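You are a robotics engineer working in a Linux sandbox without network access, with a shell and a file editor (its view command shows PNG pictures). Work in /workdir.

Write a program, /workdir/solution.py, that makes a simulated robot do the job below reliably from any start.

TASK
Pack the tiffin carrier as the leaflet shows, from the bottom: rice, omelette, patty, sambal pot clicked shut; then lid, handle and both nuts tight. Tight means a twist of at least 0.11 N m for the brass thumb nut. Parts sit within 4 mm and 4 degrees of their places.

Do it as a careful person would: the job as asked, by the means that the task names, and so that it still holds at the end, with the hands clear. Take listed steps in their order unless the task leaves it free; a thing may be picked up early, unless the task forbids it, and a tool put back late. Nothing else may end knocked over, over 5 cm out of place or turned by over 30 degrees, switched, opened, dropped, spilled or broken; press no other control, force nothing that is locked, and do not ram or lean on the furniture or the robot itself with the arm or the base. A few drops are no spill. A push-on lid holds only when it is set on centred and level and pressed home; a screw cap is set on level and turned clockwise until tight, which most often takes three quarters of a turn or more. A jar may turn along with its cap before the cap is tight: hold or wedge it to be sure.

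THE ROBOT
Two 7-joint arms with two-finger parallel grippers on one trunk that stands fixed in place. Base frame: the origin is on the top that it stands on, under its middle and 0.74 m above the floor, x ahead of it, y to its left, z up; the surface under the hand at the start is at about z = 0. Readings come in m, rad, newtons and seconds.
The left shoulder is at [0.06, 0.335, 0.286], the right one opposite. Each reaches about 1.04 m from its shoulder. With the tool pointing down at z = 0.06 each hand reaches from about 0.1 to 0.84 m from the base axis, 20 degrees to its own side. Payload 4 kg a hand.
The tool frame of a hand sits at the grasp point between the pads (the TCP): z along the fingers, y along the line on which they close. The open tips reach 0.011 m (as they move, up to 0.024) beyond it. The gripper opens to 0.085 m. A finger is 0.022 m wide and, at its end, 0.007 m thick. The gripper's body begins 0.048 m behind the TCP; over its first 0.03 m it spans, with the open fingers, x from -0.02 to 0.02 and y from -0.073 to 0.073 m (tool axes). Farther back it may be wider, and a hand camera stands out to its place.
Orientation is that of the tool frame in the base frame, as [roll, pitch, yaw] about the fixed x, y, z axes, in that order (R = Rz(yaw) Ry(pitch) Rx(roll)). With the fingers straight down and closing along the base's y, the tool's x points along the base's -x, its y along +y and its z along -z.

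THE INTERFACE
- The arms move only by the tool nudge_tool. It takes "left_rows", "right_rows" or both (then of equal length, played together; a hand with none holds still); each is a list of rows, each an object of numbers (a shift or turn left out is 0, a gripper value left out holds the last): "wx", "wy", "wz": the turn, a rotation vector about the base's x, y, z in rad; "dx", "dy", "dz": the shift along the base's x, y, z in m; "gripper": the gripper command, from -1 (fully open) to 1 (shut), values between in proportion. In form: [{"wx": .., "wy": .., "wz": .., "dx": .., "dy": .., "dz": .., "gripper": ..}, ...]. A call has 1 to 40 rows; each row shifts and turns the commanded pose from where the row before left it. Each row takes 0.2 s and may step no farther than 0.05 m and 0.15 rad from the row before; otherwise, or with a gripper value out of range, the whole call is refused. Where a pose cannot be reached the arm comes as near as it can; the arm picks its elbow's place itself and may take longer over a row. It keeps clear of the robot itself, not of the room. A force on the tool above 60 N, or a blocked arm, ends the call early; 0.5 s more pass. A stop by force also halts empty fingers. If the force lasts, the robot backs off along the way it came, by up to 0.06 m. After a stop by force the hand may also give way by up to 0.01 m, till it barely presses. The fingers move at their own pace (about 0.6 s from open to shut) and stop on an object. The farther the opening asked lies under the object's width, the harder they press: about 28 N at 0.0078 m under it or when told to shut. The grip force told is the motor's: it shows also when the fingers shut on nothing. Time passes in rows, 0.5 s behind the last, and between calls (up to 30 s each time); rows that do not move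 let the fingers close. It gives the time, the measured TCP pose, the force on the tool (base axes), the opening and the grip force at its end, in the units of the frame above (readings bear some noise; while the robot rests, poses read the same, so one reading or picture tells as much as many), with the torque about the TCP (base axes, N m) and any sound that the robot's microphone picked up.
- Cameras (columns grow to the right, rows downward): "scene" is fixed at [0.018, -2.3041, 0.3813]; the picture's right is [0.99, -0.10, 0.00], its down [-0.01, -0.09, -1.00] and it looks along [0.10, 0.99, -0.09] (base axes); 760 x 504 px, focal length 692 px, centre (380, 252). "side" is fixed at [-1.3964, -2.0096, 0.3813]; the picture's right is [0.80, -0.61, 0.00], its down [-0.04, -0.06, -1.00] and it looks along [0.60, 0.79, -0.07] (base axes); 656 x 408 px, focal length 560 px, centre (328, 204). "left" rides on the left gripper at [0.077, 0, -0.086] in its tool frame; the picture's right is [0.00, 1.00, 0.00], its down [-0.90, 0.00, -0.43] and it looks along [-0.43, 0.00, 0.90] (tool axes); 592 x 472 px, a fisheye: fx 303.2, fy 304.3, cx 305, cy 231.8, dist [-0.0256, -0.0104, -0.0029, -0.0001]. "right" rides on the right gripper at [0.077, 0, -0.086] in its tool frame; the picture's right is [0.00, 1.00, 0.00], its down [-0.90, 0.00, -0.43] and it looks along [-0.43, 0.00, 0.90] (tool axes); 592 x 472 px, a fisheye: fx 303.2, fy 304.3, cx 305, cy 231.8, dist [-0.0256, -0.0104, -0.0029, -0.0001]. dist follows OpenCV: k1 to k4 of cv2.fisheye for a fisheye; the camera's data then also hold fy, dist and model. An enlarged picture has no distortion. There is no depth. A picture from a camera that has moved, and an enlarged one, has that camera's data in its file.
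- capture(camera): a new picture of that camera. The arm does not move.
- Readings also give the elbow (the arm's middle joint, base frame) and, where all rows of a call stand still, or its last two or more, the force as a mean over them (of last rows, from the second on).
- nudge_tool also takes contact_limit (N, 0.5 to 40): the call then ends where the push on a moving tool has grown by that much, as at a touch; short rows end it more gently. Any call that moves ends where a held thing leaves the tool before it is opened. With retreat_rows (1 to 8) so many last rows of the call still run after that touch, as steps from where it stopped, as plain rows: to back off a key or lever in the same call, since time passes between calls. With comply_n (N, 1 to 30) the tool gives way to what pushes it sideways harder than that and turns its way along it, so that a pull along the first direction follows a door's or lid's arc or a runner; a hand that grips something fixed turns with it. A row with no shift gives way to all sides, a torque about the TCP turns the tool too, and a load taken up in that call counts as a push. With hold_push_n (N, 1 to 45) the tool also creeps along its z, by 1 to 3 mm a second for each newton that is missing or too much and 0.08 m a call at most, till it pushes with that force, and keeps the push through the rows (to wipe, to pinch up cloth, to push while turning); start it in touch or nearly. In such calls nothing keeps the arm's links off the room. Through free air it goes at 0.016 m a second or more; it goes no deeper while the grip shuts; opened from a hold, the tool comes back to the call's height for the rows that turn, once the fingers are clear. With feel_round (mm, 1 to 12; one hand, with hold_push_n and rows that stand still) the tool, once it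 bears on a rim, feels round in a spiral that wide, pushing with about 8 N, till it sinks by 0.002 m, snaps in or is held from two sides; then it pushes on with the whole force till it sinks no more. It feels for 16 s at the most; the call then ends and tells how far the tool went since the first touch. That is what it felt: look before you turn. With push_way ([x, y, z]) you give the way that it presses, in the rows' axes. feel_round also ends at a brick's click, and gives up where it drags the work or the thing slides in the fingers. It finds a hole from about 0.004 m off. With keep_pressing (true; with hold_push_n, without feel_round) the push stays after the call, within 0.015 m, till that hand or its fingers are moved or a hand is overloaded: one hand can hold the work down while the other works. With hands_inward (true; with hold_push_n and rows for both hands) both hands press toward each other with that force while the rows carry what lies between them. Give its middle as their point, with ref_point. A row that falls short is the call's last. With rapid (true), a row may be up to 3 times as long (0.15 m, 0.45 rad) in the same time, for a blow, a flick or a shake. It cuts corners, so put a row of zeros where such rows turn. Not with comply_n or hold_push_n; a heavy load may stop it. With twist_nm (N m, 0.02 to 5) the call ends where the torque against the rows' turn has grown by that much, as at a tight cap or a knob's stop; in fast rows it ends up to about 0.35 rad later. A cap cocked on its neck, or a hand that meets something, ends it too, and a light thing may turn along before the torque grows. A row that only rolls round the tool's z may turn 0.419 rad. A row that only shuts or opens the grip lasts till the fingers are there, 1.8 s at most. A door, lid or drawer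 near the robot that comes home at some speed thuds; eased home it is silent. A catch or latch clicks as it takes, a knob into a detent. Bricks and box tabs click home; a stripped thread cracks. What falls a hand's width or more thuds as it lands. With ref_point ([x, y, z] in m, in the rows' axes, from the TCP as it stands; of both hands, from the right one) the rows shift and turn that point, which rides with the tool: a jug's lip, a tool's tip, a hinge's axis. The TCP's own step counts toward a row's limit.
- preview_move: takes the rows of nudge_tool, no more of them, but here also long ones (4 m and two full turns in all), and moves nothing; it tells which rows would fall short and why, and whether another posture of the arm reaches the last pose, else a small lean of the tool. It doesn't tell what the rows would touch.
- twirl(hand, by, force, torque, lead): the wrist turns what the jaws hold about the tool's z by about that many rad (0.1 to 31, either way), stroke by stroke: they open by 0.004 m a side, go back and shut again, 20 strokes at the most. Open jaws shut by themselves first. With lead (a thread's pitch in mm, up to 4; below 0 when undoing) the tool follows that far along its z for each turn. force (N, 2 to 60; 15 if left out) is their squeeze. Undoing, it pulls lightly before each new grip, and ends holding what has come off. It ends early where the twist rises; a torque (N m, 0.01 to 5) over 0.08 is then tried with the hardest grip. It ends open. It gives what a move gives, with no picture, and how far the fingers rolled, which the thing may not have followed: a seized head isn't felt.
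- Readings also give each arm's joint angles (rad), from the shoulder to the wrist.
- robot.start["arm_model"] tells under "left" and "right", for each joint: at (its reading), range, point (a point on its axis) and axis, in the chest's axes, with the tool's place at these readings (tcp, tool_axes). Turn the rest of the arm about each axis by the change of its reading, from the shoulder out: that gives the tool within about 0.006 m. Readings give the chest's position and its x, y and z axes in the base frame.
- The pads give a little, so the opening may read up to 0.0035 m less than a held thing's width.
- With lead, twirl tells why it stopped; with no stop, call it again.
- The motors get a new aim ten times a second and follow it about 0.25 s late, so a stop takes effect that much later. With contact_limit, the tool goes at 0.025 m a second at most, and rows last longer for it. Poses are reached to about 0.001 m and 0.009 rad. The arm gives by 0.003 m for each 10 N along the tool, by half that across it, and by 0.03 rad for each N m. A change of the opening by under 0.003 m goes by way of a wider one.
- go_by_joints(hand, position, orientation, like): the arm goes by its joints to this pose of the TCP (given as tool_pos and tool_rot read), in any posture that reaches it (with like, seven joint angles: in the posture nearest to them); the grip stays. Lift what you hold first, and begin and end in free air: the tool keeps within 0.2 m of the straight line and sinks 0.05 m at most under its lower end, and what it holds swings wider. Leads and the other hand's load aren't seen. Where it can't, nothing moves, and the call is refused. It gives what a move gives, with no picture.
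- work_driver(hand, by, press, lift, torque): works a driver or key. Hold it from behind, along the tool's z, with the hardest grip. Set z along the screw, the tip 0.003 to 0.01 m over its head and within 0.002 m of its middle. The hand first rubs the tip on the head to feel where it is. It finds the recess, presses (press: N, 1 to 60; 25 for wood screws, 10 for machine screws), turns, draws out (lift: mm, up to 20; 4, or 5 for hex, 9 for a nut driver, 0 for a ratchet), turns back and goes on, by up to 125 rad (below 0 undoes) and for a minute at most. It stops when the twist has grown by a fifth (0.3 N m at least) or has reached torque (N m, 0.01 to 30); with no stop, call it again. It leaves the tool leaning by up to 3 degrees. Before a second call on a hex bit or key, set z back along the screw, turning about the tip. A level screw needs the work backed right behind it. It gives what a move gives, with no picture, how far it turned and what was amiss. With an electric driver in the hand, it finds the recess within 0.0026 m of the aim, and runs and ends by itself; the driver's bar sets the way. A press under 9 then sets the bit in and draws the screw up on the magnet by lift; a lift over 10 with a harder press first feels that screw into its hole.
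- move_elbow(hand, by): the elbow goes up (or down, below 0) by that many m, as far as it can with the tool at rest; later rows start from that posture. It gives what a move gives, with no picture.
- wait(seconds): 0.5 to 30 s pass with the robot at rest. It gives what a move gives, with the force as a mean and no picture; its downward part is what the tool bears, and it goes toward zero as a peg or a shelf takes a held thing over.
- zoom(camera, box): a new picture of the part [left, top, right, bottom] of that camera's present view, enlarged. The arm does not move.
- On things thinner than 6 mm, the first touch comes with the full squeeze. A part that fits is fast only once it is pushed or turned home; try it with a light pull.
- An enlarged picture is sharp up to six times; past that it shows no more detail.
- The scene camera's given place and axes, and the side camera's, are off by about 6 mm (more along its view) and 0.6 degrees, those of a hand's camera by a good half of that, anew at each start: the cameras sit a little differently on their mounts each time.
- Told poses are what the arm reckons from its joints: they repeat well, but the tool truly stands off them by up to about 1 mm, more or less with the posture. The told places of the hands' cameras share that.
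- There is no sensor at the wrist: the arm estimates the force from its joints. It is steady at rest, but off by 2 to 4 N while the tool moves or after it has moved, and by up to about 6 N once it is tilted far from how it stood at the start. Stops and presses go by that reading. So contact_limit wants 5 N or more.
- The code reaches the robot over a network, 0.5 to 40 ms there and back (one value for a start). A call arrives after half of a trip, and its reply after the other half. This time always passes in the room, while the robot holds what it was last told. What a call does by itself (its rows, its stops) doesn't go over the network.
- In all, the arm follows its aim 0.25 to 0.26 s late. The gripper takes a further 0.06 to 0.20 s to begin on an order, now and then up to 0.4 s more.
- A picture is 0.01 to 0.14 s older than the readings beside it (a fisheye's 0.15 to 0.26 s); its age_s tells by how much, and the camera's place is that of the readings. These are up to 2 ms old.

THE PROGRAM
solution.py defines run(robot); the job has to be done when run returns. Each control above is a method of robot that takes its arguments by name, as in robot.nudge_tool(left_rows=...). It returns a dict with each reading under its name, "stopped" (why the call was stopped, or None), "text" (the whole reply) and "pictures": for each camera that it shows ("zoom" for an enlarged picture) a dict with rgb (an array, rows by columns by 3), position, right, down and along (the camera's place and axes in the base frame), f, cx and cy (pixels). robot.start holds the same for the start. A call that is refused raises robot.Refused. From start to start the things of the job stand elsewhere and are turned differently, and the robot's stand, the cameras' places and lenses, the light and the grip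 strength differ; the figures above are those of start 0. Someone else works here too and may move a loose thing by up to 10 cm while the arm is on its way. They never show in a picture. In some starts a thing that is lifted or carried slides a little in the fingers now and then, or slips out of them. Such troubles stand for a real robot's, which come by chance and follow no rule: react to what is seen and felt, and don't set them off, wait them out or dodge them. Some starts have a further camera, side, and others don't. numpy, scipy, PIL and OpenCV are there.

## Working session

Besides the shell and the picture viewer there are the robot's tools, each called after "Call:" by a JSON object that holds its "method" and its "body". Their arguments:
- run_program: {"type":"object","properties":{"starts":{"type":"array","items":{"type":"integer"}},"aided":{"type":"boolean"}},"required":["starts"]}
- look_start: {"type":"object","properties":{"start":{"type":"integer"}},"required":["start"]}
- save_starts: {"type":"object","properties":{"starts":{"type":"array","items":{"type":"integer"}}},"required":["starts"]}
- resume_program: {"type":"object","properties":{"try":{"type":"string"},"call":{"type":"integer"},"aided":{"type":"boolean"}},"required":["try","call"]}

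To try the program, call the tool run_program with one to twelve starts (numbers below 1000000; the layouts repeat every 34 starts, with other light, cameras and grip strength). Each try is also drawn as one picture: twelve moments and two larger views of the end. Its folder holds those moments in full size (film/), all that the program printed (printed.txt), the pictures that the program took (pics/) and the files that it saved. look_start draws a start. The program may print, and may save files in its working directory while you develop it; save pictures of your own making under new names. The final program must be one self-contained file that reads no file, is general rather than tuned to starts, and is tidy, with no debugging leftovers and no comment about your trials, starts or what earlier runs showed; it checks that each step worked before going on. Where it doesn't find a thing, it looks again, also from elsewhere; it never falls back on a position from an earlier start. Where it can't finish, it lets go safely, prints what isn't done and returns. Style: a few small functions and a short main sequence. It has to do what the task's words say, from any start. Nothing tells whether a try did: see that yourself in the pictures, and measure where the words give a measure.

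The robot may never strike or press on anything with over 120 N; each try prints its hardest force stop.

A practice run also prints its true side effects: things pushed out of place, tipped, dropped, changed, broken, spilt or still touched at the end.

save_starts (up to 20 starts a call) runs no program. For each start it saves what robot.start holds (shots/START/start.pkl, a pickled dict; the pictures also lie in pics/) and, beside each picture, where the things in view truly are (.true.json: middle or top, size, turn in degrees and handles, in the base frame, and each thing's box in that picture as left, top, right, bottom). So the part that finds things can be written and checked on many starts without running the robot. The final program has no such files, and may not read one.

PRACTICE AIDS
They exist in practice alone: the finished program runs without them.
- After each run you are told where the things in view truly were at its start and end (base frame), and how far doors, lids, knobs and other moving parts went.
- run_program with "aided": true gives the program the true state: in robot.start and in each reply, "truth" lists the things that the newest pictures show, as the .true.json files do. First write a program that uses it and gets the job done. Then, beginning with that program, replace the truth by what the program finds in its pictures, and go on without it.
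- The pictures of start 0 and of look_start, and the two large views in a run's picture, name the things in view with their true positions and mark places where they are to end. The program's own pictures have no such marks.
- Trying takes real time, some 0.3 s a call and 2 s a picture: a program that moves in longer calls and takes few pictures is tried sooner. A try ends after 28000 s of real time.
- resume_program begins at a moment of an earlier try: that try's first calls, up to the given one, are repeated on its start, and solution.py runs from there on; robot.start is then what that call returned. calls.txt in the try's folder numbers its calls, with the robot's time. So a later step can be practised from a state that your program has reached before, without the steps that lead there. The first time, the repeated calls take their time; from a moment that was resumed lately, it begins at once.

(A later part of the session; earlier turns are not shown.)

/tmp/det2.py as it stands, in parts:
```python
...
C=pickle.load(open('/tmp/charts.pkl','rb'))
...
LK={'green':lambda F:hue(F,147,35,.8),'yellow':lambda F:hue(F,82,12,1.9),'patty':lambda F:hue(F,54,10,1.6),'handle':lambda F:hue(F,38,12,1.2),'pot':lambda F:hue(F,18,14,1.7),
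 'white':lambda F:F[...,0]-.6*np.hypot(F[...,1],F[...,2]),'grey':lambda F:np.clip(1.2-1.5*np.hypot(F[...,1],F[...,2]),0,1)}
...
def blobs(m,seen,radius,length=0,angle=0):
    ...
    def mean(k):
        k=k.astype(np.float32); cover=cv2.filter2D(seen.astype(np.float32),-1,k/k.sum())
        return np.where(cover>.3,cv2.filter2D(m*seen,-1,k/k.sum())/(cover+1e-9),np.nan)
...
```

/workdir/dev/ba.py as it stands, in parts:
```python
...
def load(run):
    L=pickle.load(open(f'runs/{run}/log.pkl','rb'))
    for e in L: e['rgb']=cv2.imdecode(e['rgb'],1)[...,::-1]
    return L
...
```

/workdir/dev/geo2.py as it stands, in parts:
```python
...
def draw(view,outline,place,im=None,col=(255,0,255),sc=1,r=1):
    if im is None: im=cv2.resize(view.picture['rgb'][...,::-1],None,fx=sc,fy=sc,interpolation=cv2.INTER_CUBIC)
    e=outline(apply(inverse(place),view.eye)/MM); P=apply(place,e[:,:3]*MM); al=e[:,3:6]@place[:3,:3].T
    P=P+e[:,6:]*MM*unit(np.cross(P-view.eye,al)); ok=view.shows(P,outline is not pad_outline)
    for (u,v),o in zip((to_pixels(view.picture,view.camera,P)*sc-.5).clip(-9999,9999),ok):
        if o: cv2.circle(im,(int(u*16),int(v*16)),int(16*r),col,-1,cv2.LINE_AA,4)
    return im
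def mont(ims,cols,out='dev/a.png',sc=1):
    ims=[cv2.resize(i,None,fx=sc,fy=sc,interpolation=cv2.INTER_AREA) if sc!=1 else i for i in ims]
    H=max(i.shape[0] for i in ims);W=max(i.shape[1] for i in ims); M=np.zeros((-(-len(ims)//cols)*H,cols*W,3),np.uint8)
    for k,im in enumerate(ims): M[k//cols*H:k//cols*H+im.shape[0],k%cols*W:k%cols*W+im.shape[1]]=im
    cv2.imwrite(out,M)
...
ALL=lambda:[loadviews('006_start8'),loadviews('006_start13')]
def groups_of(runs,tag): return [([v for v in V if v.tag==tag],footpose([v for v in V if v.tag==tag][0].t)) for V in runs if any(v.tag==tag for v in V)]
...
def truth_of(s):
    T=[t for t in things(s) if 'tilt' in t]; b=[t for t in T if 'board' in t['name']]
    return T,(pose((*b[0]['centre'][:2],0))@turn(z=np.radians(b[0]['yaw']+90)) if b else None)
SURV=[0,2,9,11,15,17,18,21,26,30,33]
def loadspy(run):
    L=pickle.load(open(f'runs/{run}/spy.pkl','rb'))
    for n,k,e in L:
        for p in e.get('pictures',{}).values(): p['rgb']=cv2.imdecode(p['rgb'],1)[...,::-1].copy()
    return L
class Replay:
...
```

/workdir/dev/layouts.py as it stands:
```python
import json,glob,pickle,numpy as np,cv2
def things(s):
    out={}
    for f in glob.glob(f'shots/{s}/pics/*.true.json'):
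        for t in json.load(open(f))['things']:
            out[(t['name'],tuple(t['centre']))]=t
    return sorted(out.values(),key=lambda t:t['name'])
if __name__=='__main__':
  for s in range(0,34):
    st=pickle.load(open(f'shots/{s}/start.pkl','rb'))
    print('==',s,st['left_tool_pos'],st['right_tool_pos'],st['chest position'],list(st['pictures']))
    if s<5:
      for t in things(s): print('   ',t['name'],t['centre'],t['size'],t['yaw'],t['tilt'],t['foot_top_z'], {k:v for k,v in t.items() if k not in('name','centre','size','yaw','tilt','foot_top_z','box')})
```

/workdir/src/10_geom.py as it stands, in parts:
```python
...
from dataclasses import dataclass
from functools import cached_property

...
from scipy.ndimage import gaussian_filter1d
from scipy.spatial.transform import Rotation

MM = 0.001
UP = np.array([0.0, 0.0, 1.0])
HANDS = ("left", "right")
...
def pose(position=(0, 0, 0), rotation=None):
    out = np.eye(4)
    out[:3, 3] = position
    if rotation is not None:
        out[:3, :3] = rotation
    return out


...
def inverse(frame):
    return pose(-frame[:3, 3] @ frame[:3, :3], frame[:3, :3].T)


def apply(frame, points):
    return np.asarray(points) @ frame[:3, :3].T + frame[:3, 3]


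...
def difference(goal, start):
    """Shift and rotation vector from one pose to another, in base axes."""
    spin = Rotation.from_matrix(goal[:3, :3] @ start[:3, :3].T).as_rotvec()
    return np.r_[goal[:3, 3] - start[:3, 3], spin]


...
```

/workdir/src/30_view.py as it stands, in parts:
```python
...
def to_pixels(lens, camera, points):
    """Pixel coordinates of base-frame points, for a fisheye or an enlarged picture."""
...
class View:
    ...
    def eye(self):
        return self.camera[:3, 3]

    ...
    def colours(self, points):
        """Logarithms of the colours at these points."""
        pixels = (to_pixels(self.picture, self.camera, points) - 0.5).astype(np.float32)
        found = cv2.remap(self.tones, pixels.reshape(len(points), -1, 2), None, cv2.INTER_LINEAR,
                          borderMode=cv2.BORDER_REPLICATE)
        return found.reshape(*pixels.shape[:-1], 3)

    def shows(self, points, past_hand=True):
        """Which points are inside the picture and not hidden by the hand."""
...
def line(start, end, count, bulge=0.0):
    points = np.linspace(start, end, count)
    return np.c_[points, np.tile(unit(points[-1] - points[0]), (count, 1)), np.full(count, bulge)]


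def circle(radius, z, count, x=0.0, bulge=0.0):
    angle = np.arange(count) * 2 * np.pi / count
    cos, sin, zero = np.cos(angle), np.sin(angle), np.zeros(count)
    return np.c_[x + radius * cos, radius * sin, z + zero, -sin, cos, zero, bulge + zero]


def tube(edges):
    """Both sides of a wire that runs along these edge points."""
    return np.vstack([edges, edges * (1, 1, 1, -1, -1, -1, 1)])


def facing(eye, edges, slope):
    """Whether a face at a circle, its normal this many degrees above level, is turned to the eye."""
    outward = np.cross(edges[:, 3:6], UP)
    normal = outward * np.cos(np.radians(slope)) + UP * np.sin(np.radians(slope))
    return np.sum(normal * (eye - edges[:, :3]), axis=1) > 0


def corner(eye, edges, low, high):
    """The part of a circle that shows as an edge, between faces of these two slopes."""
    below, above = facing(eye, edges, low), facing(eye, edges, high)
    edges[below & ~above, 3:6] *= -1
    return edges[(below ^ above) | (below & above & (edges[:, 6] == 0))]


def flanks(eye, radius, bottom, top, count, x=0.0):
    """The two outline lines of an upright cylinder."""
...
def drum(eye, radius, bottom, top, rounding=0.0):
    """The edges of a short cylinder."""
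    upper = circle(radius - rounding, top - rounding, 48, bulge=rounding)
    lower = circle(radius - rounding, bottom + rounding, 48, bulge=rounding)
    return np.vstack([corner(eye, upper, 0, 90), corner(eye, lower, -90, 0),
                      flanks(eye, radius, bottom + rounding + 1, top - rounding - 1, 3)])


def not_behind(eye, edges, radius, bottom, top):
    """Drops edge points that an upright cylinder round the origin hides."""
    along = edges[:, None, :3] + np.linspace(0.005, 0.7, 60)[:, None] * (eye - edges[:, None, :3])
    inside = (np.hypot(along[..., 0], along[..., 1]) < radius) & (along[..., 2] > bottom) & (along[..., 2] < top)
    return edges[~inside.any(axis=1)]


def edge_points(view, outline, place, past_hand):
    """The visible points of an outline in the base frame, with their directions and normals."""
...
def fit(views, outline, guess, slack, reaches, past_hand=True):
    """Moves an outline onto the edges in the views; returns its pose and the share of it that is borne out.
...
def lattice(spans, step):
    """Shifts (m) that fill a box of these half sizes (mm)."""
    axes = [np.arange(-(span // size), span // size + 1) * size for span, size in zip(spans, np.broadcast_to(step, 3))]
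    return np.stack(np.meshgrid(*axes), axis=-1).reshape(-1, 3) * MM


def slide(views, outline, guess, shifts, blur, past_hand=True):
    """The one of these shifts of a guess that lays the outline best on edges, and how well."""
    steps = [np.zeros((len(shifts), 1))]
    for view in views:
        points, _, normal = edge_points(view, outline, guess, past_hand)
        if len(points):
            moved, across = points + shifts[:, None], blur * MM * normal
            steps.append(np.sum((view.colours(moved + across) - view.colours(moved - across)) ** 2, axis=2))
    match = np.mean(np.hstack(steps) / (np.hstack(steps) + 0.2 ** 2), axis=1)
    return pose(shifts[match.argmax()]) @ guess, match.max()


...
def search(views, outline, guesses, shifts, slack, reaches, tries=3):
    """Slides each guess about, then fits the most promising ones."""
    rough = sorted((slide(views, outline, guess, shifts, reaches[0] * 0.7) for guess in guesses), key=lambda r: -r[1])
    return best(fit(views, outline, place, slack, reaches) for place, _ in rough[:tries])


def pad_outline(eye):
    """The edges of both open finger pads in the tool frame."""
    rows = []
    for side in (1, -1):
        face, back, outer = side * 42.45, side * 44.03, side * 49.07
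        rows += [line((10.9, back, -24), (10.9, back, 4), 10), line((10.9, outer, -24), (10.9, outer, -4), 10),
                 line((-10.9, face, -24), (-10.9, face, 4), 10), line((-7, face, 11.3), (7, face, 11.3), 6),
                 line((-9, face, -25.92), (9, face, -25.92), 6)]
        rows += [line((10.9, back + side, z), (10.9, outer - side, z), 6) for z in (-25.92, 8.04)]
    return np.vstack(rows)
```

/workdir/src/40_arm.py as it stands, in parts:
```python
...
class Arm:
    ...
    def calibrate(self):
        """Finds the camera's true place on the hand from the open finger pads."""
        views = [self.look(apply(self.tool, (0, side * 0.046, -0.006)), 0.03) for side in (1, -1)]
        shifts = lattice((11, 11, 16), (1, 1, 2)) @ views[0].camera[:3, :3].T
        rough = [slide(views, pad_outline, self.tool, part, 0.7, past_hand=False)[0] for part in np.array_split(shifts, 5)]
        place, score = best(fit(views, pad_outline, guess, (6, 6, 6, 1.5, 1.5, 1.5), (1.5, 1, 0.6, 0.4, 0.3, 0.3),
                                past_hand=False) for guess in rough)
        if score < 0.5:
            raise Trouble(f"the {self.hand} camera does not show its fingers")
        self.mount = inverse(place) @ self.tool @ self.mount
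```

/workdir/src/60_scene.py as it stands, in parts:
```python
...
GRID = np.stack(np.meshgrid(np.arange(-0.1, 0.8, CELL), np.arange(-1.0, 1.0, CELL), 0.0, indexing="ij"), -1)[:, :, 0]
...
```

```bash
cd /workdir; cut -c1-200 runs/007_start13/out.txt | grep -v truth | head -50; python - <<'E'
import pickle
st=pickle.load(open('shots/0/start.pkl','rb')); print(st['arm_model']['left']['range'],st['arm_model']['right']['range'])
E
```

```text
[8 14s] lid right p [ 297.  -363.7   31.1] w 48.1 g 34.8 F [-0.1, 0.7, -0.2] T [-0.07, -0.14, -0.05]  
[15 20s] touch right p [ 367.3 -510.6   41.2] w 48.1 g 35.7 F [0.3, 0.1, 1.7] T [0.07, 0.01, 0.0] stopped in row 1 (right hand): the force on the tool changed by as much as was asked; the commanded po
[17 22s] press 10 right p [ 367.6 -511.    40.7] w 48.1 g 34.4 F [0.0, 2.0, 9.6] T [-0.07, 0.0, -0.06]  
[19 24s] press 15 right p [ 367.5 -510.6   39.8] w 48.1 g 35.0 F [-1.2, 1.3, 13.3] T [0.27, -0.14, -0.01]  ['heard: snap']
[21 26s] press 20 right p [ 367.8 -510.9   39.5] w 48.1 g 34.9 F [-2.7, 2.6, 19.6] T [0.07, -0.2, -0.06]  
[23 28s] press 30 right p [ 368.3 -511.6   35.9] w 48.1 g 34.5 F [-2.5, 3.9, 31.0] T [0.17, -0.08, -0.06]  
[32 42s] nut right p [ 621.1 -372.9   28.4] w 25.2 g 35.0 F [-0.3, -0.2, -0.3] T [0.04, -0.05, -0.08]  
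 inhand 0.5079665620688796 [-0.71 -0.08  0.48 -0.51  2.91 -0.  ]
 tip [288.04   0.49 230.  ] 0.0
[42 54s] over right p [288.    0.4 260.1] w 24.8 g 34.8 F [0.0, 1.4, -0.4] T [-0.21, 0.02, 0.0]  
[43 55s] touch right p [287.3   0.4 251.3] w 24.8 g 35.1 F [0.5, 0.3, 1.4] T [0.04, -0.03, -0.05] stopped in row 1 (right hand): the force on the tool changed by as much as was asked; the commanded po
[45 87s] twirl right p [285.7  -0.6 251.4] w 38.0 g 0.1 F [-0.6, 1.0, 1.1] T [-0.11, -0.11, 0.03]  ['fingers rolled: 6.004', 'strokes: 4']
t_grip_force: 0.1
left_joint angles: [-0.731, 0.586, -1.311, 1.674, 0.581, 1.34, 2.461]
left_elbow: [0.2229, 0.49, 0.6398]
right_tool_pos: [0.2857, -0.0006, 0.2514]
right_tool_rot: [3.127, -0.059, 0.286]
right_wrist_force: [-0.6, 1.0, 1.1]
right_mean force: [-0.74, 0.69, 0.75]
right_torque: [-0.11, -0.11, 0.03]
right_width: 0.038
right_grip_force: 0.1
right_joint angles: [0.874, 0.257, -0.166, 1.756, 0.103, 1.101, -0.792]
right_elbow: [0.132, -0.2531, 0.6929]
chest position: [-0.0001, -0.0, 0.2859]
chest axes: [[1.0, 0.0, 0.0], [0.0, 1.0, 0.0], [0.0, 0.0, 1.0]]
fingers rolled: 6.004
strokes: 4
[47 119s] twirl right p [285.   -0.1 250.4] w 38.0 g 0.2 F [0.2, -0.9, 0.0] T [0.28, 0.03, -0.06]  ['fingers rolled: 6.004', 'strokes: 4']
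eft_grip_force: 0.0
left_joint angles: [-0.731, 0.586, -1.311, 1.674, 0.581, 1.34, 2.461]
left_elbow: [0.2229, 0.49, 0.6398]
right_tool_pos: [0.285, -0.0001, 0.2504]
right_tool_rot: [3.107, -0.054, 0.573]
right_wrist_force: [0.2, -0.9, 0.0]
right_mean force: [0.23, -0.76, -0.11]
right_torque: [0.28, 0.03, -0.06]
right_width: 0.038
right_grip_force: 0.2
right_joint angles: [0.791, 0.265, -0.279, 1.754, 0.145, 1.103, -0.552]
right_elbow: [0.141, -0.2569, 0.692]
chest position: [-0.0001, -0.0, 0.2859]
chest axes: [[1.0, 0.0, 0.0], [0.0, 1.0, 0.0], [0.0, 0.0, 1.0]]
fingers rolled: 6.004
strokes: 4
[[-3.05433, 3.05433], [-2.19911, 2.19911], [-3.05433, 3.05433], [0.03491, 2.53073], [-3.05433, 3.05433], [-2.04204, 2.04204], [-3.05433, 3.05433]] [[-3.05433, 3.05433], [-2.19911, 2.19911], [-3.05433, 3.05433], [0.03491, 2.53073], [-3.05433, 3.05433], [-2.04204, 2.04204], [-3.05433, 3.05433]]
```

```bash
cd /workdir; cat > /tmp/det3.py <<'E'
src=open('/tmp/det2.py').read().split("for name,(cl,R)")[0]; exec(src)
ims=[]
for s,(F,seen,B,Lf) in C.items():
    T,_=truth_of(s); m=LK['white'](F).astype(np.float32); r=blobs(m,seen,26)
    for t in T:
        if 'enamel' in t['name'] or 'frame' in t['name']: r[np.linalg.norm(GRID[...,:2]-t['centre'][:2],axis=-1)<.07]=0
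    out=[]
    for k in range(4):
        i=np.unravel_index(r.argmax(),r.shape); p=GRID[i]; near=min(T,key=lambda t:np.linalg.norm(p[:2]-t['centre'][:2])); out.append((round(float(r[i]),2),near['name'][:4] if np.linalg.norm(p[:2]-near['centre'][:2])<.03 else tuple(p[:2].round(2)))); r[np.linalg.norm(GRID-p,axis=-1)<.05]=0
    print(s,out)
    if s in(26,30,33): ims.append(((np.stack([F[...,0]-F[...,2],F[...,0],F[...,0]+F[...,1]],-1)*.3+4.9).clip(0,5.5)[::-1,::-1].__rpow__(np.e)*seen[::-1,::-1,None]).astype(np.uint8))
mont(ims,2)
E
python /tmp/det3.py
```

```text
0 [(1.71, 'samb'), (1.7, 'rice'), (0.54, (np.float64(0.13), np.float64(-0.05))), (0.42, (np.float64(0.21), np.float64(-0.07)))]
2 [(1.36, 'rice'), (1.29, 'samb'), (0.6, 'carr'), (0.52, (np.float64(0.45), np.float64(-0.17)))]
9 [(1.37, 'samb'), (1.15, 'rice'), (0.83, 'carr'), (0.51, (np.float64(0.15), np.float64(-0.24)))]
11 [(1.52, 'samb'), (0.78, 'rice'), (0.6, (np.float64(-0.02), np.float64(0.06))), (0.57, 'carr')]
15 [(1.6, 'samb'), (1.38, 'rice'), (0.6, (np.float64(0.47), np.float64(-0.06))), (0.4, (np.float64(0.45), np.float64(-0.47)))]
17 [(1.6, 'samb'), (1.28, 'rice'), (0.56, (np.float64(0.17), np.float64(0.05))), (0.54, 'carr')]
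18 [(2.03, 'samb'), (1.25, 'rice'), (0.74, (np.float64(0.16), np.float64(-0.41))), (0.69, (np.float64(0.41), np.float64(-0.42)))]
21 [(1.73, 'rice'), (1.42, 'samb'), (0.62, (np.float64(0.21), np.float64(-0.28))), (0.56, (np.float64(0.5), np.float64(-0.21)))]
26 [(1.76, 'rice'), (1.45, 'samb'), (0.53, 'carr'), (0.52, (np.float64(0.45), np.float64(-0.25)))]
30 [(1.91, 'rice'), (0.94, 'samb'), (0.94, (np.float64(0.21), np.float64(-0.37))), (0.77, (np.float64(0.45), np.float64(-0.37)))]
33 [(1.6, 'samb'), (1.35, 'rice'), (0.58, (np.float64(0.2), np.float64(-0.27))), (0.55, 'carr')]
```

View /workdir/dev/a.png

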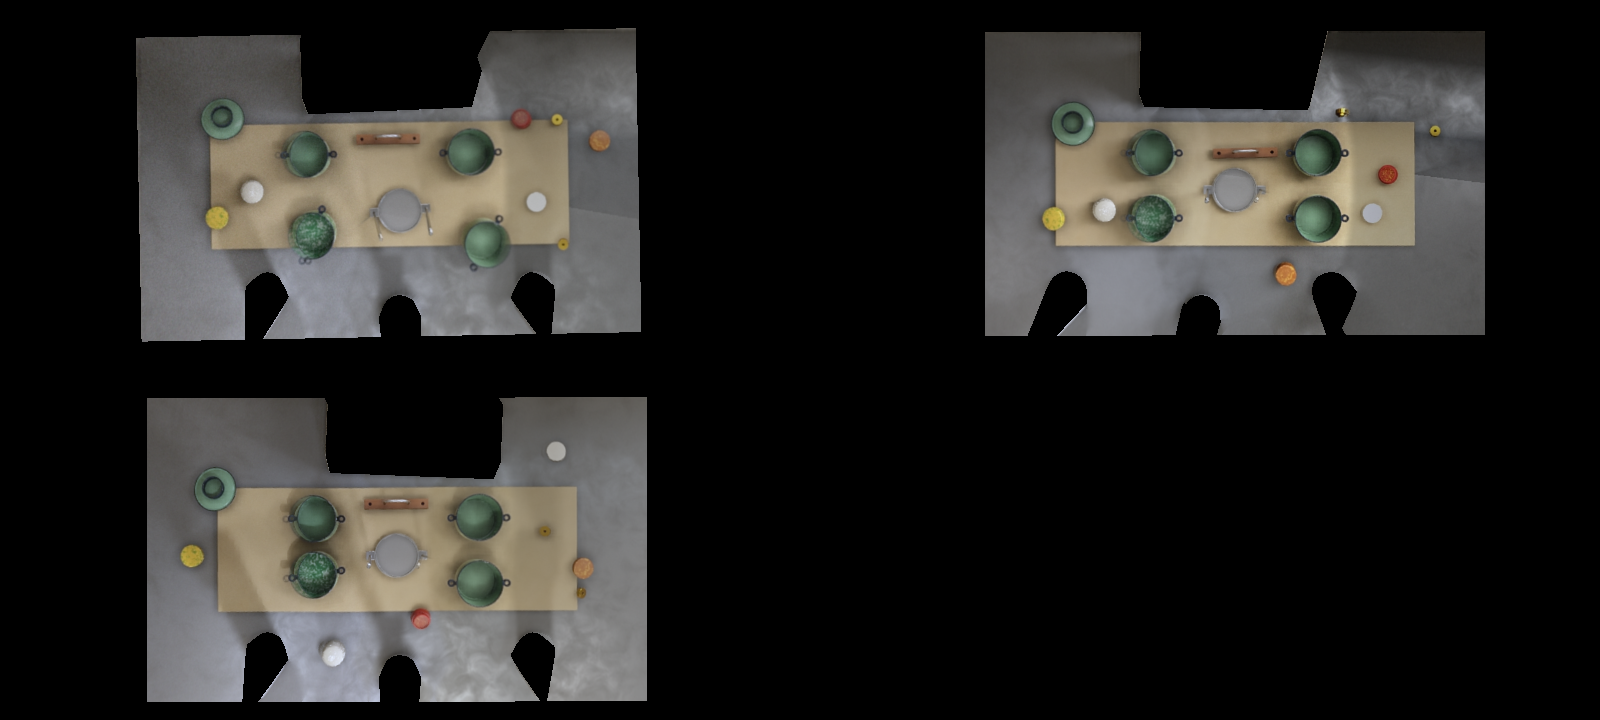

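```bash
cd /workdir; cat > src/50_parts.py <<'E'


# ---------------------------------------------------------------- the parts (mm; origin: middle of the foot)

ROD_X, ROD_TOP = 66.0, 222.0


def tin_outline(eye):
    rows = [tube(circle(53.6, 44.9, 60, bulge=1.22))]
    for x in (ROD_X, -ROD_X):
        top, hole_top, hole_foot = circle(9, 37.9, 24, x), circle(4.55, 37.9, 24, x), circle(4.55, 33.8, 24, x)
        ear = np.vstack([top[~facing(eye, top, -10) & (abs(top[:, 0]) > 61)],
                         hole_top[facing(eye, hole_top, -20)], hole_foot[~facing(eye, hole_foot, 20)]])
        rows.append(not_behind(eye, ear, 55, 0, 46))
    return np.vstack(rows)


def lid_outline(eye):
    outer, inner, foot = circle(26.9, 23, 36), circle(24.2, 23, 36), circle(26.9, 11.7, 36)
    return np.vstack([not_behind(eye, tube(circle(54.5, 6.1, 60, bulge=1.1)), 27, 10, 23),
                      outer[~facing(eye, outer, 0)], inner[facing(eye, inner, 0)], foot[facing(eye, foot, 0)]])


def pot_outline(eye):
    return np.vstack([not_behind(eye, drum(eye, 24, 0, 17), 20.5, 17, 24), circle(20.5, 23.8, 36),
                      circle(17.4, 23.8, 36)])


def nut_outline(eye):
    rows = [drum(eye, 12.7, 5, 16), not_behind(eye, drum(eye, 7.5, 0, 5), 12.7, 5, 16)]
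    return np.vstack(rows + [circle(3.7, 16, 16)] * int(eye[2] > 40))


def handle_outline(eye):
    rows = [tube(line((-20, 0, 46.7), (20, 0, 46.7), 6, bulge=2.5))]
    for side in (1, -1):
        rows += [line((-72, side * 12, 14), (72, side * 12, 14), 20), circle(4, 14, 20, side * ROD_X),
                 line((side * 80, -10, 14), (side * 80, 10, 14), 6)]
    return np.vstack(rows)


def tip_outline(eye):
    """The threaded end of a rod, with the origin at its very top."""
    return np.vstack([circle(2, 0, 14), drum(eye, 3, -1.2, -1)[::2], flanks(eye, 3, -12, -2, 8)])


def frame_outline(eye):
    rods = [flanks(eye, 3, 30, ROD_TOP, 16, x) for x in (ROD_X, -ROD_X)]
    lugs = [line((side * 60, y, 6), (side * 75, y, 6), 5) for side in (1, -1) for y in (10, -10)]
    return np.vstack([circle(56, 9, 48), *rods, *lugs])


def hue(centre, width, strength):
    """A test of how much colours (lightness, red over green, green over blue) are of a hue."""
    def likeness(colours):
        angle = np.degrees(np.arctan2(colours[..., 2], colours[..., 1]))
        vivid = np.clip(2 * np.hypot(colours[..., 1], colours[..., 2]) / strength - 1, 0, 1)
        return vivid * np.exp(-0.5 * ((angle - centre) / width) ** 2)
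    return likeness


def white(colours):
    return 0.7 * colours[..., 0] - 0.42 * np.hypot(colours[..., 1], colours[..., 2])


def grey(colours):
    return np.clip(1.2 - 1.5 * np.hypot(colours[..., 1], colours[..., 2]), 0, 1)


def rings(*sizes, x=0.0):
    """Surface points on circles of (radius, height)."""
    return np.vstack([circle(radius, z, int(radius / 1.5) + 4, x)[:, :3] for radius, z in sizes]) * MM


def at_rods(*sizes):
    return np.vstack([rings(*sizes, x=x) for x in (ROD_X, -ROD_X)])


@dataclass(frozen=True, eq=False)
class Kind:
    name: str
    radius: float
    height: float
    outline: Callable
    likeness: Callable
    cloud: np.ndarray
    span: float = 0.0       # width between the pads
    tips: float = 0.0       # height of the fingertips over the foot
    length: float = 0.0     # half the straight stretch of a long part
    is_round: bool = True
    is_soft: bool = False


def food(name, radius, height, rounding, likeness, tips):
    return Kind(name, radius, height, lambda eye: drum(eye, radius, 0, height, rounding), likeness,
                rings((radius, 0), (radius, height)), 2 * radius, tips, is_soft=True)


GREEN, YELLOW = hue(147, 35, 0.8), hue(82, 12, 1.9)
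FRAME = Kind("frame", 56, ROD_TOP, frame_outline, grey,
             np.vstack([rings((56, 0), (56, 9)), at_rods(*[(3, z) for z in range(2, 223, 20)])]), is_round=False)
TIN = Kind("tin", 55, 46, tin_outline, GREEN,
           np.vstack([rings((50, 0), (55, 23), (55, 46), (51.5, 46)), at_rods((9, 38))]), 3.6, 20, is_round=False)
LID = Kind("lid", 55.5, 23, lid_outline, GREEN, rings((54, 0), (55.5, 7), (27, 23)), 53.8, 14)
HANDLE = Kind("handle", 12, 49, handle_outline, hue(38, 12, 1.2),
              np.vstack([lattice((80, 12, 0), 4) + UP * z for z in (0, 0.014)] + [lattice((30, 0, 0), 5) + UP * 0.049]),
              24, 3, length=68, is_round=False)
RICE = food("rice", 28, 31, 5, white, 8)
OMELETTE = food("omelette", 28, 17, 3, YELLOW, 5.5)
PATTY = food("patty", 26, 21, 3, hue(54, 10, 1.6), 6)
POT = Kind("sambal pot", 24, 24, pot_outline, hue(18, 14, 1.7), rings((24, 0), (24, 17), (20.5, 24)), 48, 5)
POT_LID = Kind("pot lid", 24, 11, lambda eye: drum(eye, 24, 0, 11, 0.8), white, rings((24, 0), (24, 11)), 48, 2.5)
NUT = Kind("nut", 12.7, 16, nut_outline, YELLOW, rings((7.5, 0), (12.7, 5), (12.7, 16)), 25.3, 4)


@dataclass(eq=False)
class Part:
    kind: Kind
    place: np.ndarray

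    @property
    def middle(self):
        return apply(self.place, UP * self.kind.height * MM / 2)

    @property
    def cloud(self):
        return apply(self.place, self.kind.cloud)
E
sed -i 's/^from functools import cached_property/from functools import cached_property\nfrom typing import Callable/; s/^from scipy.spatial.transform import Rotation/from scipy.optimize import linear_sum_assignment\nfrom scipy.spatial.transform import Rotation/' src/10_geom.py
cat > /tmp/a.py <<'E'
exec(open('dev/geo2.py').read())
ims=[]
for V in ALL():
  for vs,P in groups_of([V],'tiffin frame'):
    for i,v in enumerate(vs[:6]):
        if i%3==0: ims.append(cv2.resize(draw(v,frame_outline,P),(480,480)))
        else:
            t=apply(P,((66 if i%3==1 else -66)*MM,0,.222)); Q,s=search([v],tip_outline,[pose(t)],lattice((7,7,0),.5),(2,2,.5,0,0,0),(.8,.6,.4,.3,.2)); print(s,(Q[:3,3]-t)*1e3,v.picture['rgb'].shape)
            im=draw(v,tip_outline,Q); u=to_pixels(v.picture,v.camera,t).astype(int).clip(110,im.shape[0]-110); ims.append(cv2.resize(im[u[1]-110:u[1]+110,u[0]-110:u[0]+110],(480,480)))
mont(ims,3,sc=.9)
E
python /tmp/a.py
```

```text
0.3678943492723666 [-3.44 -7.23 -0.01] (592, 592, 3)
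0.5649520242517002 [-0.38  0.07 -0.04] (592, 592, 3)
0.37128207294996457 [-6.75  3.71  0.01] (592, 592, 3)
0.26664608570570714 [-6.73  3.76 -0.01] (592, 592, 3)
0.3881423898105272 [-4.71 -6.79 -0.  ] (592, 592, 3)
0.5669970753421589 [-0.34  0.59 -0.04] (592, 592, 3)
0.570867809641431 [-0.7   0.03 -0.04] (592, 592, 3)
0.29420316001564883 [-6.48  4.67  0.01] (592, 592, 3)
```

View /workdir/dev/a.png

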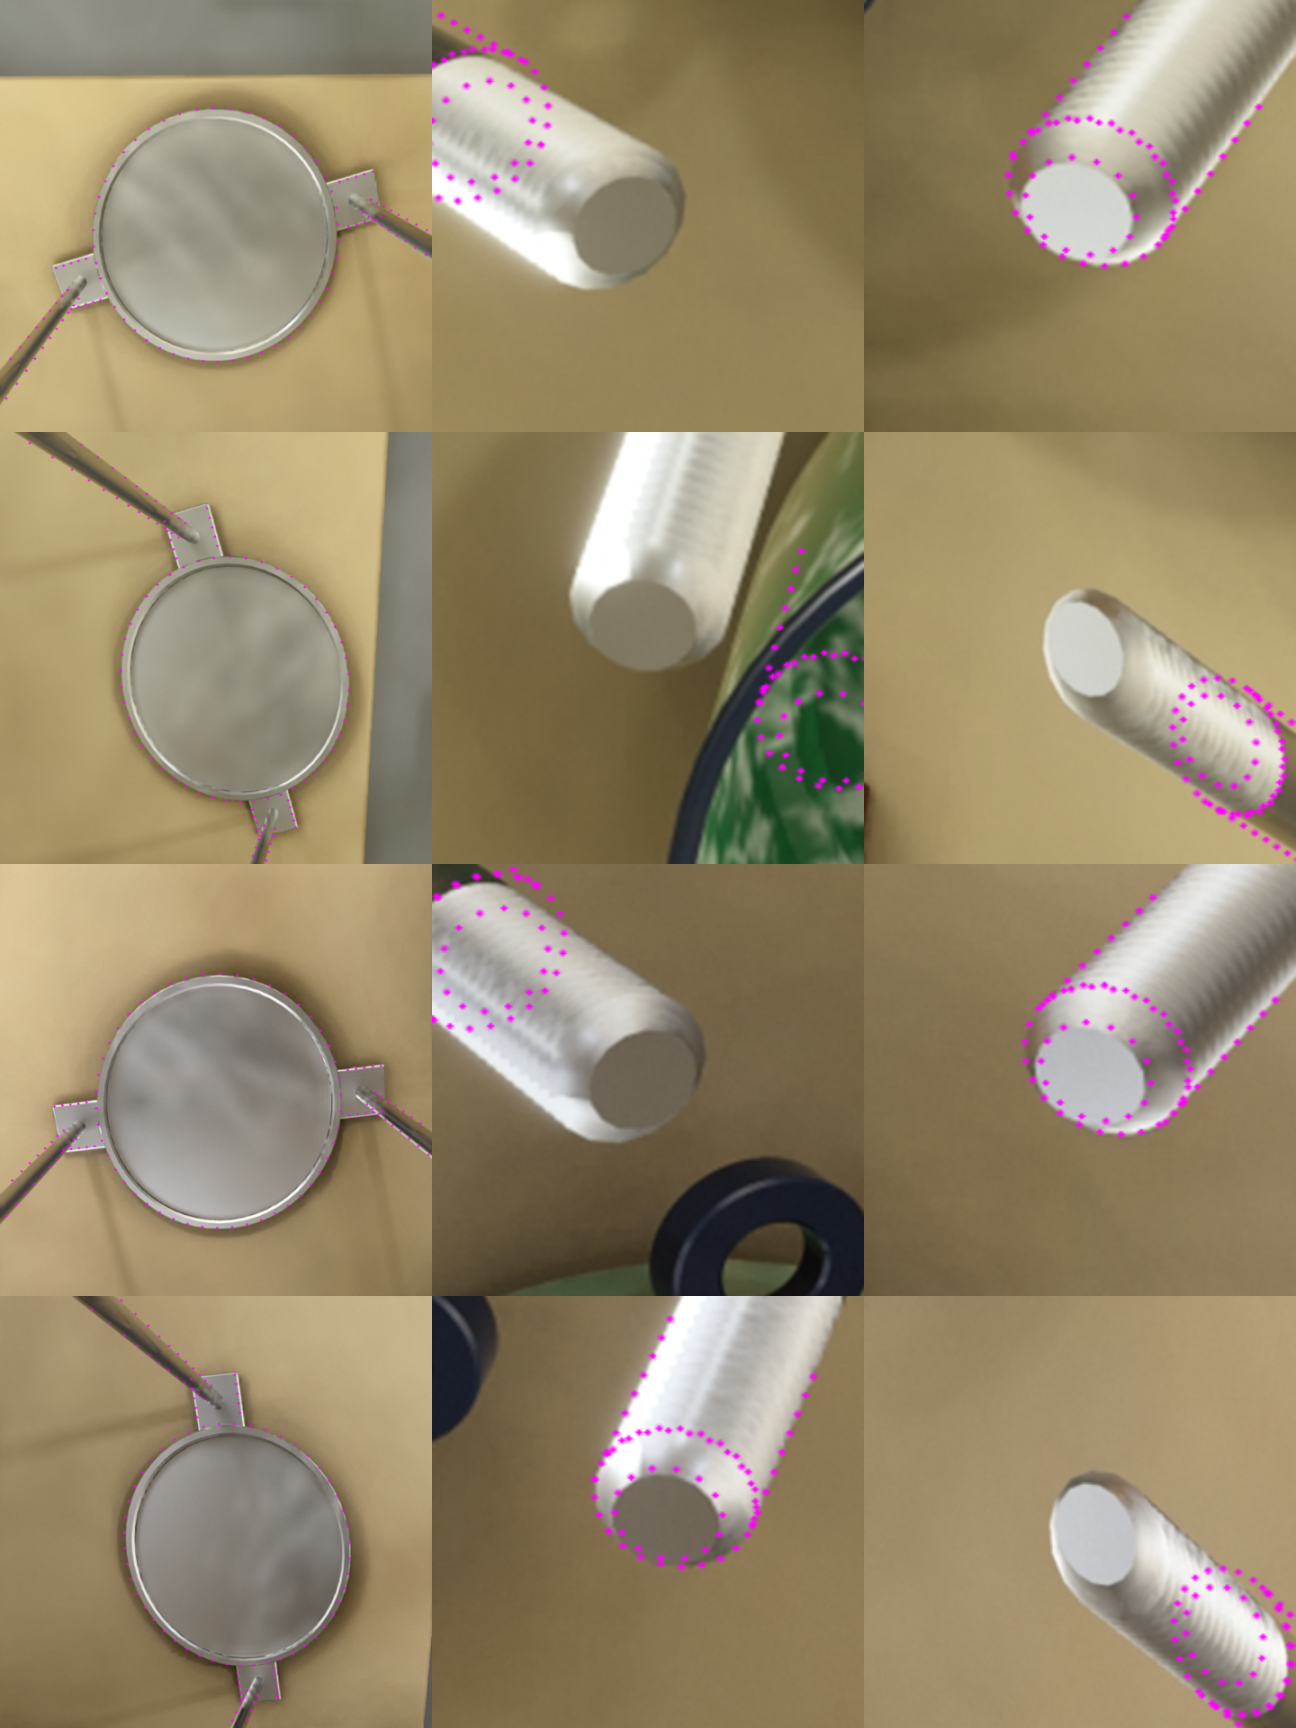

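```bash
cd /workdir; python - <<'E'
import re
s=open('src/30_view.py').read()
a=s.index('def slide('); b=s.index('def pad_outline')
s=s[:a]+'''def slide(views, outline, guess, shifts, blur, past_hand):
    """For each shift of a guess, how well the outline then runs along edges rather than over texture."""
    match = [np.zeros((len(shifts), 1))]
    for view in views:
        points, along, normal = edge_points(view, outline, guess, past_hand)
        if len(points):
            moved = points + shifts[:, None]
            across, lengthwise = (np.sum((view.colours(moved + step) - view.colours(moved - step)) ** 2, axis=2)
                                  for step in (blur * normal, blur * along))
            match.append(across / (across + 3 * lengthwise + 0.12 ** 2))
    return np.hstack(match).mean(axis=1)


def best(results):
    return max(results, key=lambda result: result[1])


def search(views, outline, guesses, shifts, slack, reaches, tries=4, past_hand=True):
    """Slides each guess about, then fits the most promising distinct places."""
    reach = reaches[0] * MM
    match = np.array([slide(views, outline, guess, shifts, 0.6 * reach, past_hand) for guess in guesses])
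    results = []
    for _ in range(tries):
        which, where = np.unravel_index(match.argmax(), match.shape)
        results.append(fit(views, outline, pose(shifts[where]) @ guesses[which], slack, reaches, past_hand))
        match[which, np.linalg.norm(shifts - shifts[where], axis=1) < 3 * reach] = 0
    return best(results)


'''+s[b:]
open('src/30_view.py','w').write(s)
s=open('src/40_arm.py').read()
a=s.index('        rough = [slide'); b=s.index('        if score < 0.5')
s=s[:a]+'''        place, score = search(views, pad_outline, [self.tool], shifts, (6, 6, 6, 1.5, 1.5, 1.5),
                              (1.2, 1, 0.8, 0.6, 0.5, 0.4, 0.3, 0.3), tries=8, past_hand=False)
'''+s[b:]
open('src/40_arm.py','w').write(s)
s=open('src/50_parts.py').read()
s=s.replace('''    return np.vstack([circle(2, 0, 14), drum(eye, 3, -1.2, -1)[::2], flanks(eye, 3, -12, -2, 8)])''','''    return np.vstack([circle(2, 0, 24), corner(eye, circle(3, -1, 24, bulge=0.01), 0, 45), flanks(eye, 3, -12, -2, 8)])''')
s=s.replace("flanks(eye, 3, 30, ROD_TOP, 16, x)","flanks(eye, 2.7, 30, ROD_TOP, 16, x)").replace("for y in (10, -10)]","for y in (10.5, -10.5)]")
open('src/50_parts.py','w').write(s)
E
cat > /tmp/a.py <<'E'
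exec(open('dev/geo2.py').read())
import time
ims=[]
for V in ALL():
  for vs,P in groups_of([V],'tiffin frame'):
    for i,v in enumerate(vs):
        if i%3:
            t=apply(P,((66 if i%3==1 else -66)*MM,0,.222)); t0=time.time(); Q,s=search([v],tip_outline,[pose(t)],lattice((8,8,0),.3),(2,2,.5,0,0,0),(.5,.4,.3,.2)); 
            m=slide([v],tip_outline,pose(t),lattice((8,8,0),.3),.0003,True); d=np.linalg.norm(lattice((8,8,0),.3)+t-Q[:3,3],axis=1)
            print(round(s,2),(Q[:3,3]-t)*1e3,round(time.time()-t0,2),m[d<.001].max().round(2),m[d>.002].max().round(2),v.shows(t[None]))
            im=draw(v,tip_outline,Q); u=to_pixels(v.picture,v.camera,t).astype(int).clip(110,im.shape[0]-110); ims.append(cv2.resize(im[u[1]-110:u[1]+110,u[0]-110:u[0]+110],(330,330)))
mont(ims,4)
for s in SURV+[7]:
    L=loadspy(f'008_start{s}'); R=Replay(L)
    for h in HANDS:
        if R.i+2>=len(L) or L[R.i+1][0]!='zoom': break
        a=Arm(R,h); m=a.mount; old=search; 
        def search(*x,**k):
            r=old(*x,**k); print(round(r[1],2),end=' '); return r
        t0=time.time(); a.calibrate(); search=old; d=difference(inverse(m)@a.mount,np.eye(4)); print(s,h,d[:3]*1e3,np.degrees(d[3:]),round(time.time()-t0,1))
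E
python /tmp/a.py
```

```text
0.72 [ 0.36 -0.89  0.01] 0.15 0.75 0.54 [ True]
0.65 [-0.16 -0.11  0.  ] 0.14 0.77 0.56 [ True]
0.72 [ 0.18 -0.98  0.02] 0.14 0.82 0.51 [ True]
0.48 [-0.21  0.    0.  ] 0.15 0.76 0.54 [ True]
0.75 [ 0.23 -1.2   0.01] 0.15 0.78 0.48 [ True]
0.7 [-0.29 -0.29  0.01] 0.15 0.8 0.61 [ True]
0.83 [ 0.97 -1.06  0.  ] 0.07 0.86 0.89 [False]
0.69 [ 0.35 -0.09 -0.02] 0.1 0.74 0.42 [ True]
0.7 [ 0.04 -0.24  0.01] 0.1 0.77 0.56 [ True]
0.66 [-0.12  0.35  0.  ] 0.09 0.75 0.53 [ True]
0.71 [-0.57  0.31  0.  ] 0.09 0.74 0.5 [ True]
0.56 [-0.49  0.86 -0.  ] 0.09 0.7 0.48 [ True]
0.66 [-0.56 -0.36 -0.02] 0.09 0.73 0.58 [ True]
0.72 [-0.41  0.33  0.04] 0.09 0.77 0.56 [ True]
0.68 [-0.29 -0.2   0.04] 0.11 0.79 0.64 [ True]
0.67 [-0.27  0.32 -0.01] 0.1 0.71 0.44 [ True]
0.9 0 left [ 1.37  4.88 -5.42] [ 0.4   0.13 -0.22] 0.5
0.92 0 right [-2.35 -1.28 -0.38] [-0.08 -0.1   0.23] 0.5
0.97 2 left [1.29 1.51 1.47] [-0.   -0.15 -0.08] 0.4
0.93 2 right [-1.28  3.35  2.27] [ 0.39 -0.54 -0.17] 0.4
0.91 9 left [ 3.4  -1.1   0.82] [-0.36  0.03  0.16] 0.5
0.94 9 right [6.87 1.43 7.23] [ 0.02 -0.03  0.06] 0.4
0.96 11 left [3.89 0.45 0.63] [-0.1  -0.29 -0.1 ] 0.5
0.85 11 right [0.86 5.3  2.72] [0.13 0.05 0.15] 0.6
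0.98 15 left [ 3.87  0.   -5.41] [ 0.21 -0.07  0.05] 0.4
0.94 15 right [-0.94  2.28  3.11] [0.16 0.02 0.15] 0.4
0.95 17 left [-1.74  1.06 -0.32] [0.04 0.32 0.17] 0.4
0.91 17 right [ 3.   -0.84  2.79] [ 0.04  0.23 -0.08] 0.4
0.95 18 left [-0.16 -1.1   2.15] [ 0.24 -0.1   0.2 ] 0.4
0.91 18 right [-1.3  -1.29  0.53] [ 0.27  0.24 -0.06] 0.4
0.94 21 left [-1.19  3.44  1.51] [-0.05  0.03  0.08] 0.4
0.95 21 right [ 2.71 -0.08  1.45] [-0.12 -0.39 -0.23] 0.4
0.94 26 left [ 2.48  1.35 -5.04] [ 0.12 -0.02 -0.14] 0.5
0.89 26 right [ 2.47 -1.22 -4.47] [-0.07 -0.42 -0.18] 0.5
0.95 30 left [-1.66 -2.35  0.15] [-0.18  0.08  0.03] 0.5
0.92 30 right [-0.89  2.52 -0.06] [-0.02  0.02 -0.26] 0.5
0.98 33 left [-0.72  0.43 -1.62] [-0.3  -0.18 -0.16] 0.6
0.93 33 right [ 2.6  -2.2   0.93] [-0.06  0.21 -0.03] 0.5
0.95 7 left [-7.39 -0.41  0.  ] [-0.01 -0.31 -0.02] 0.5
```

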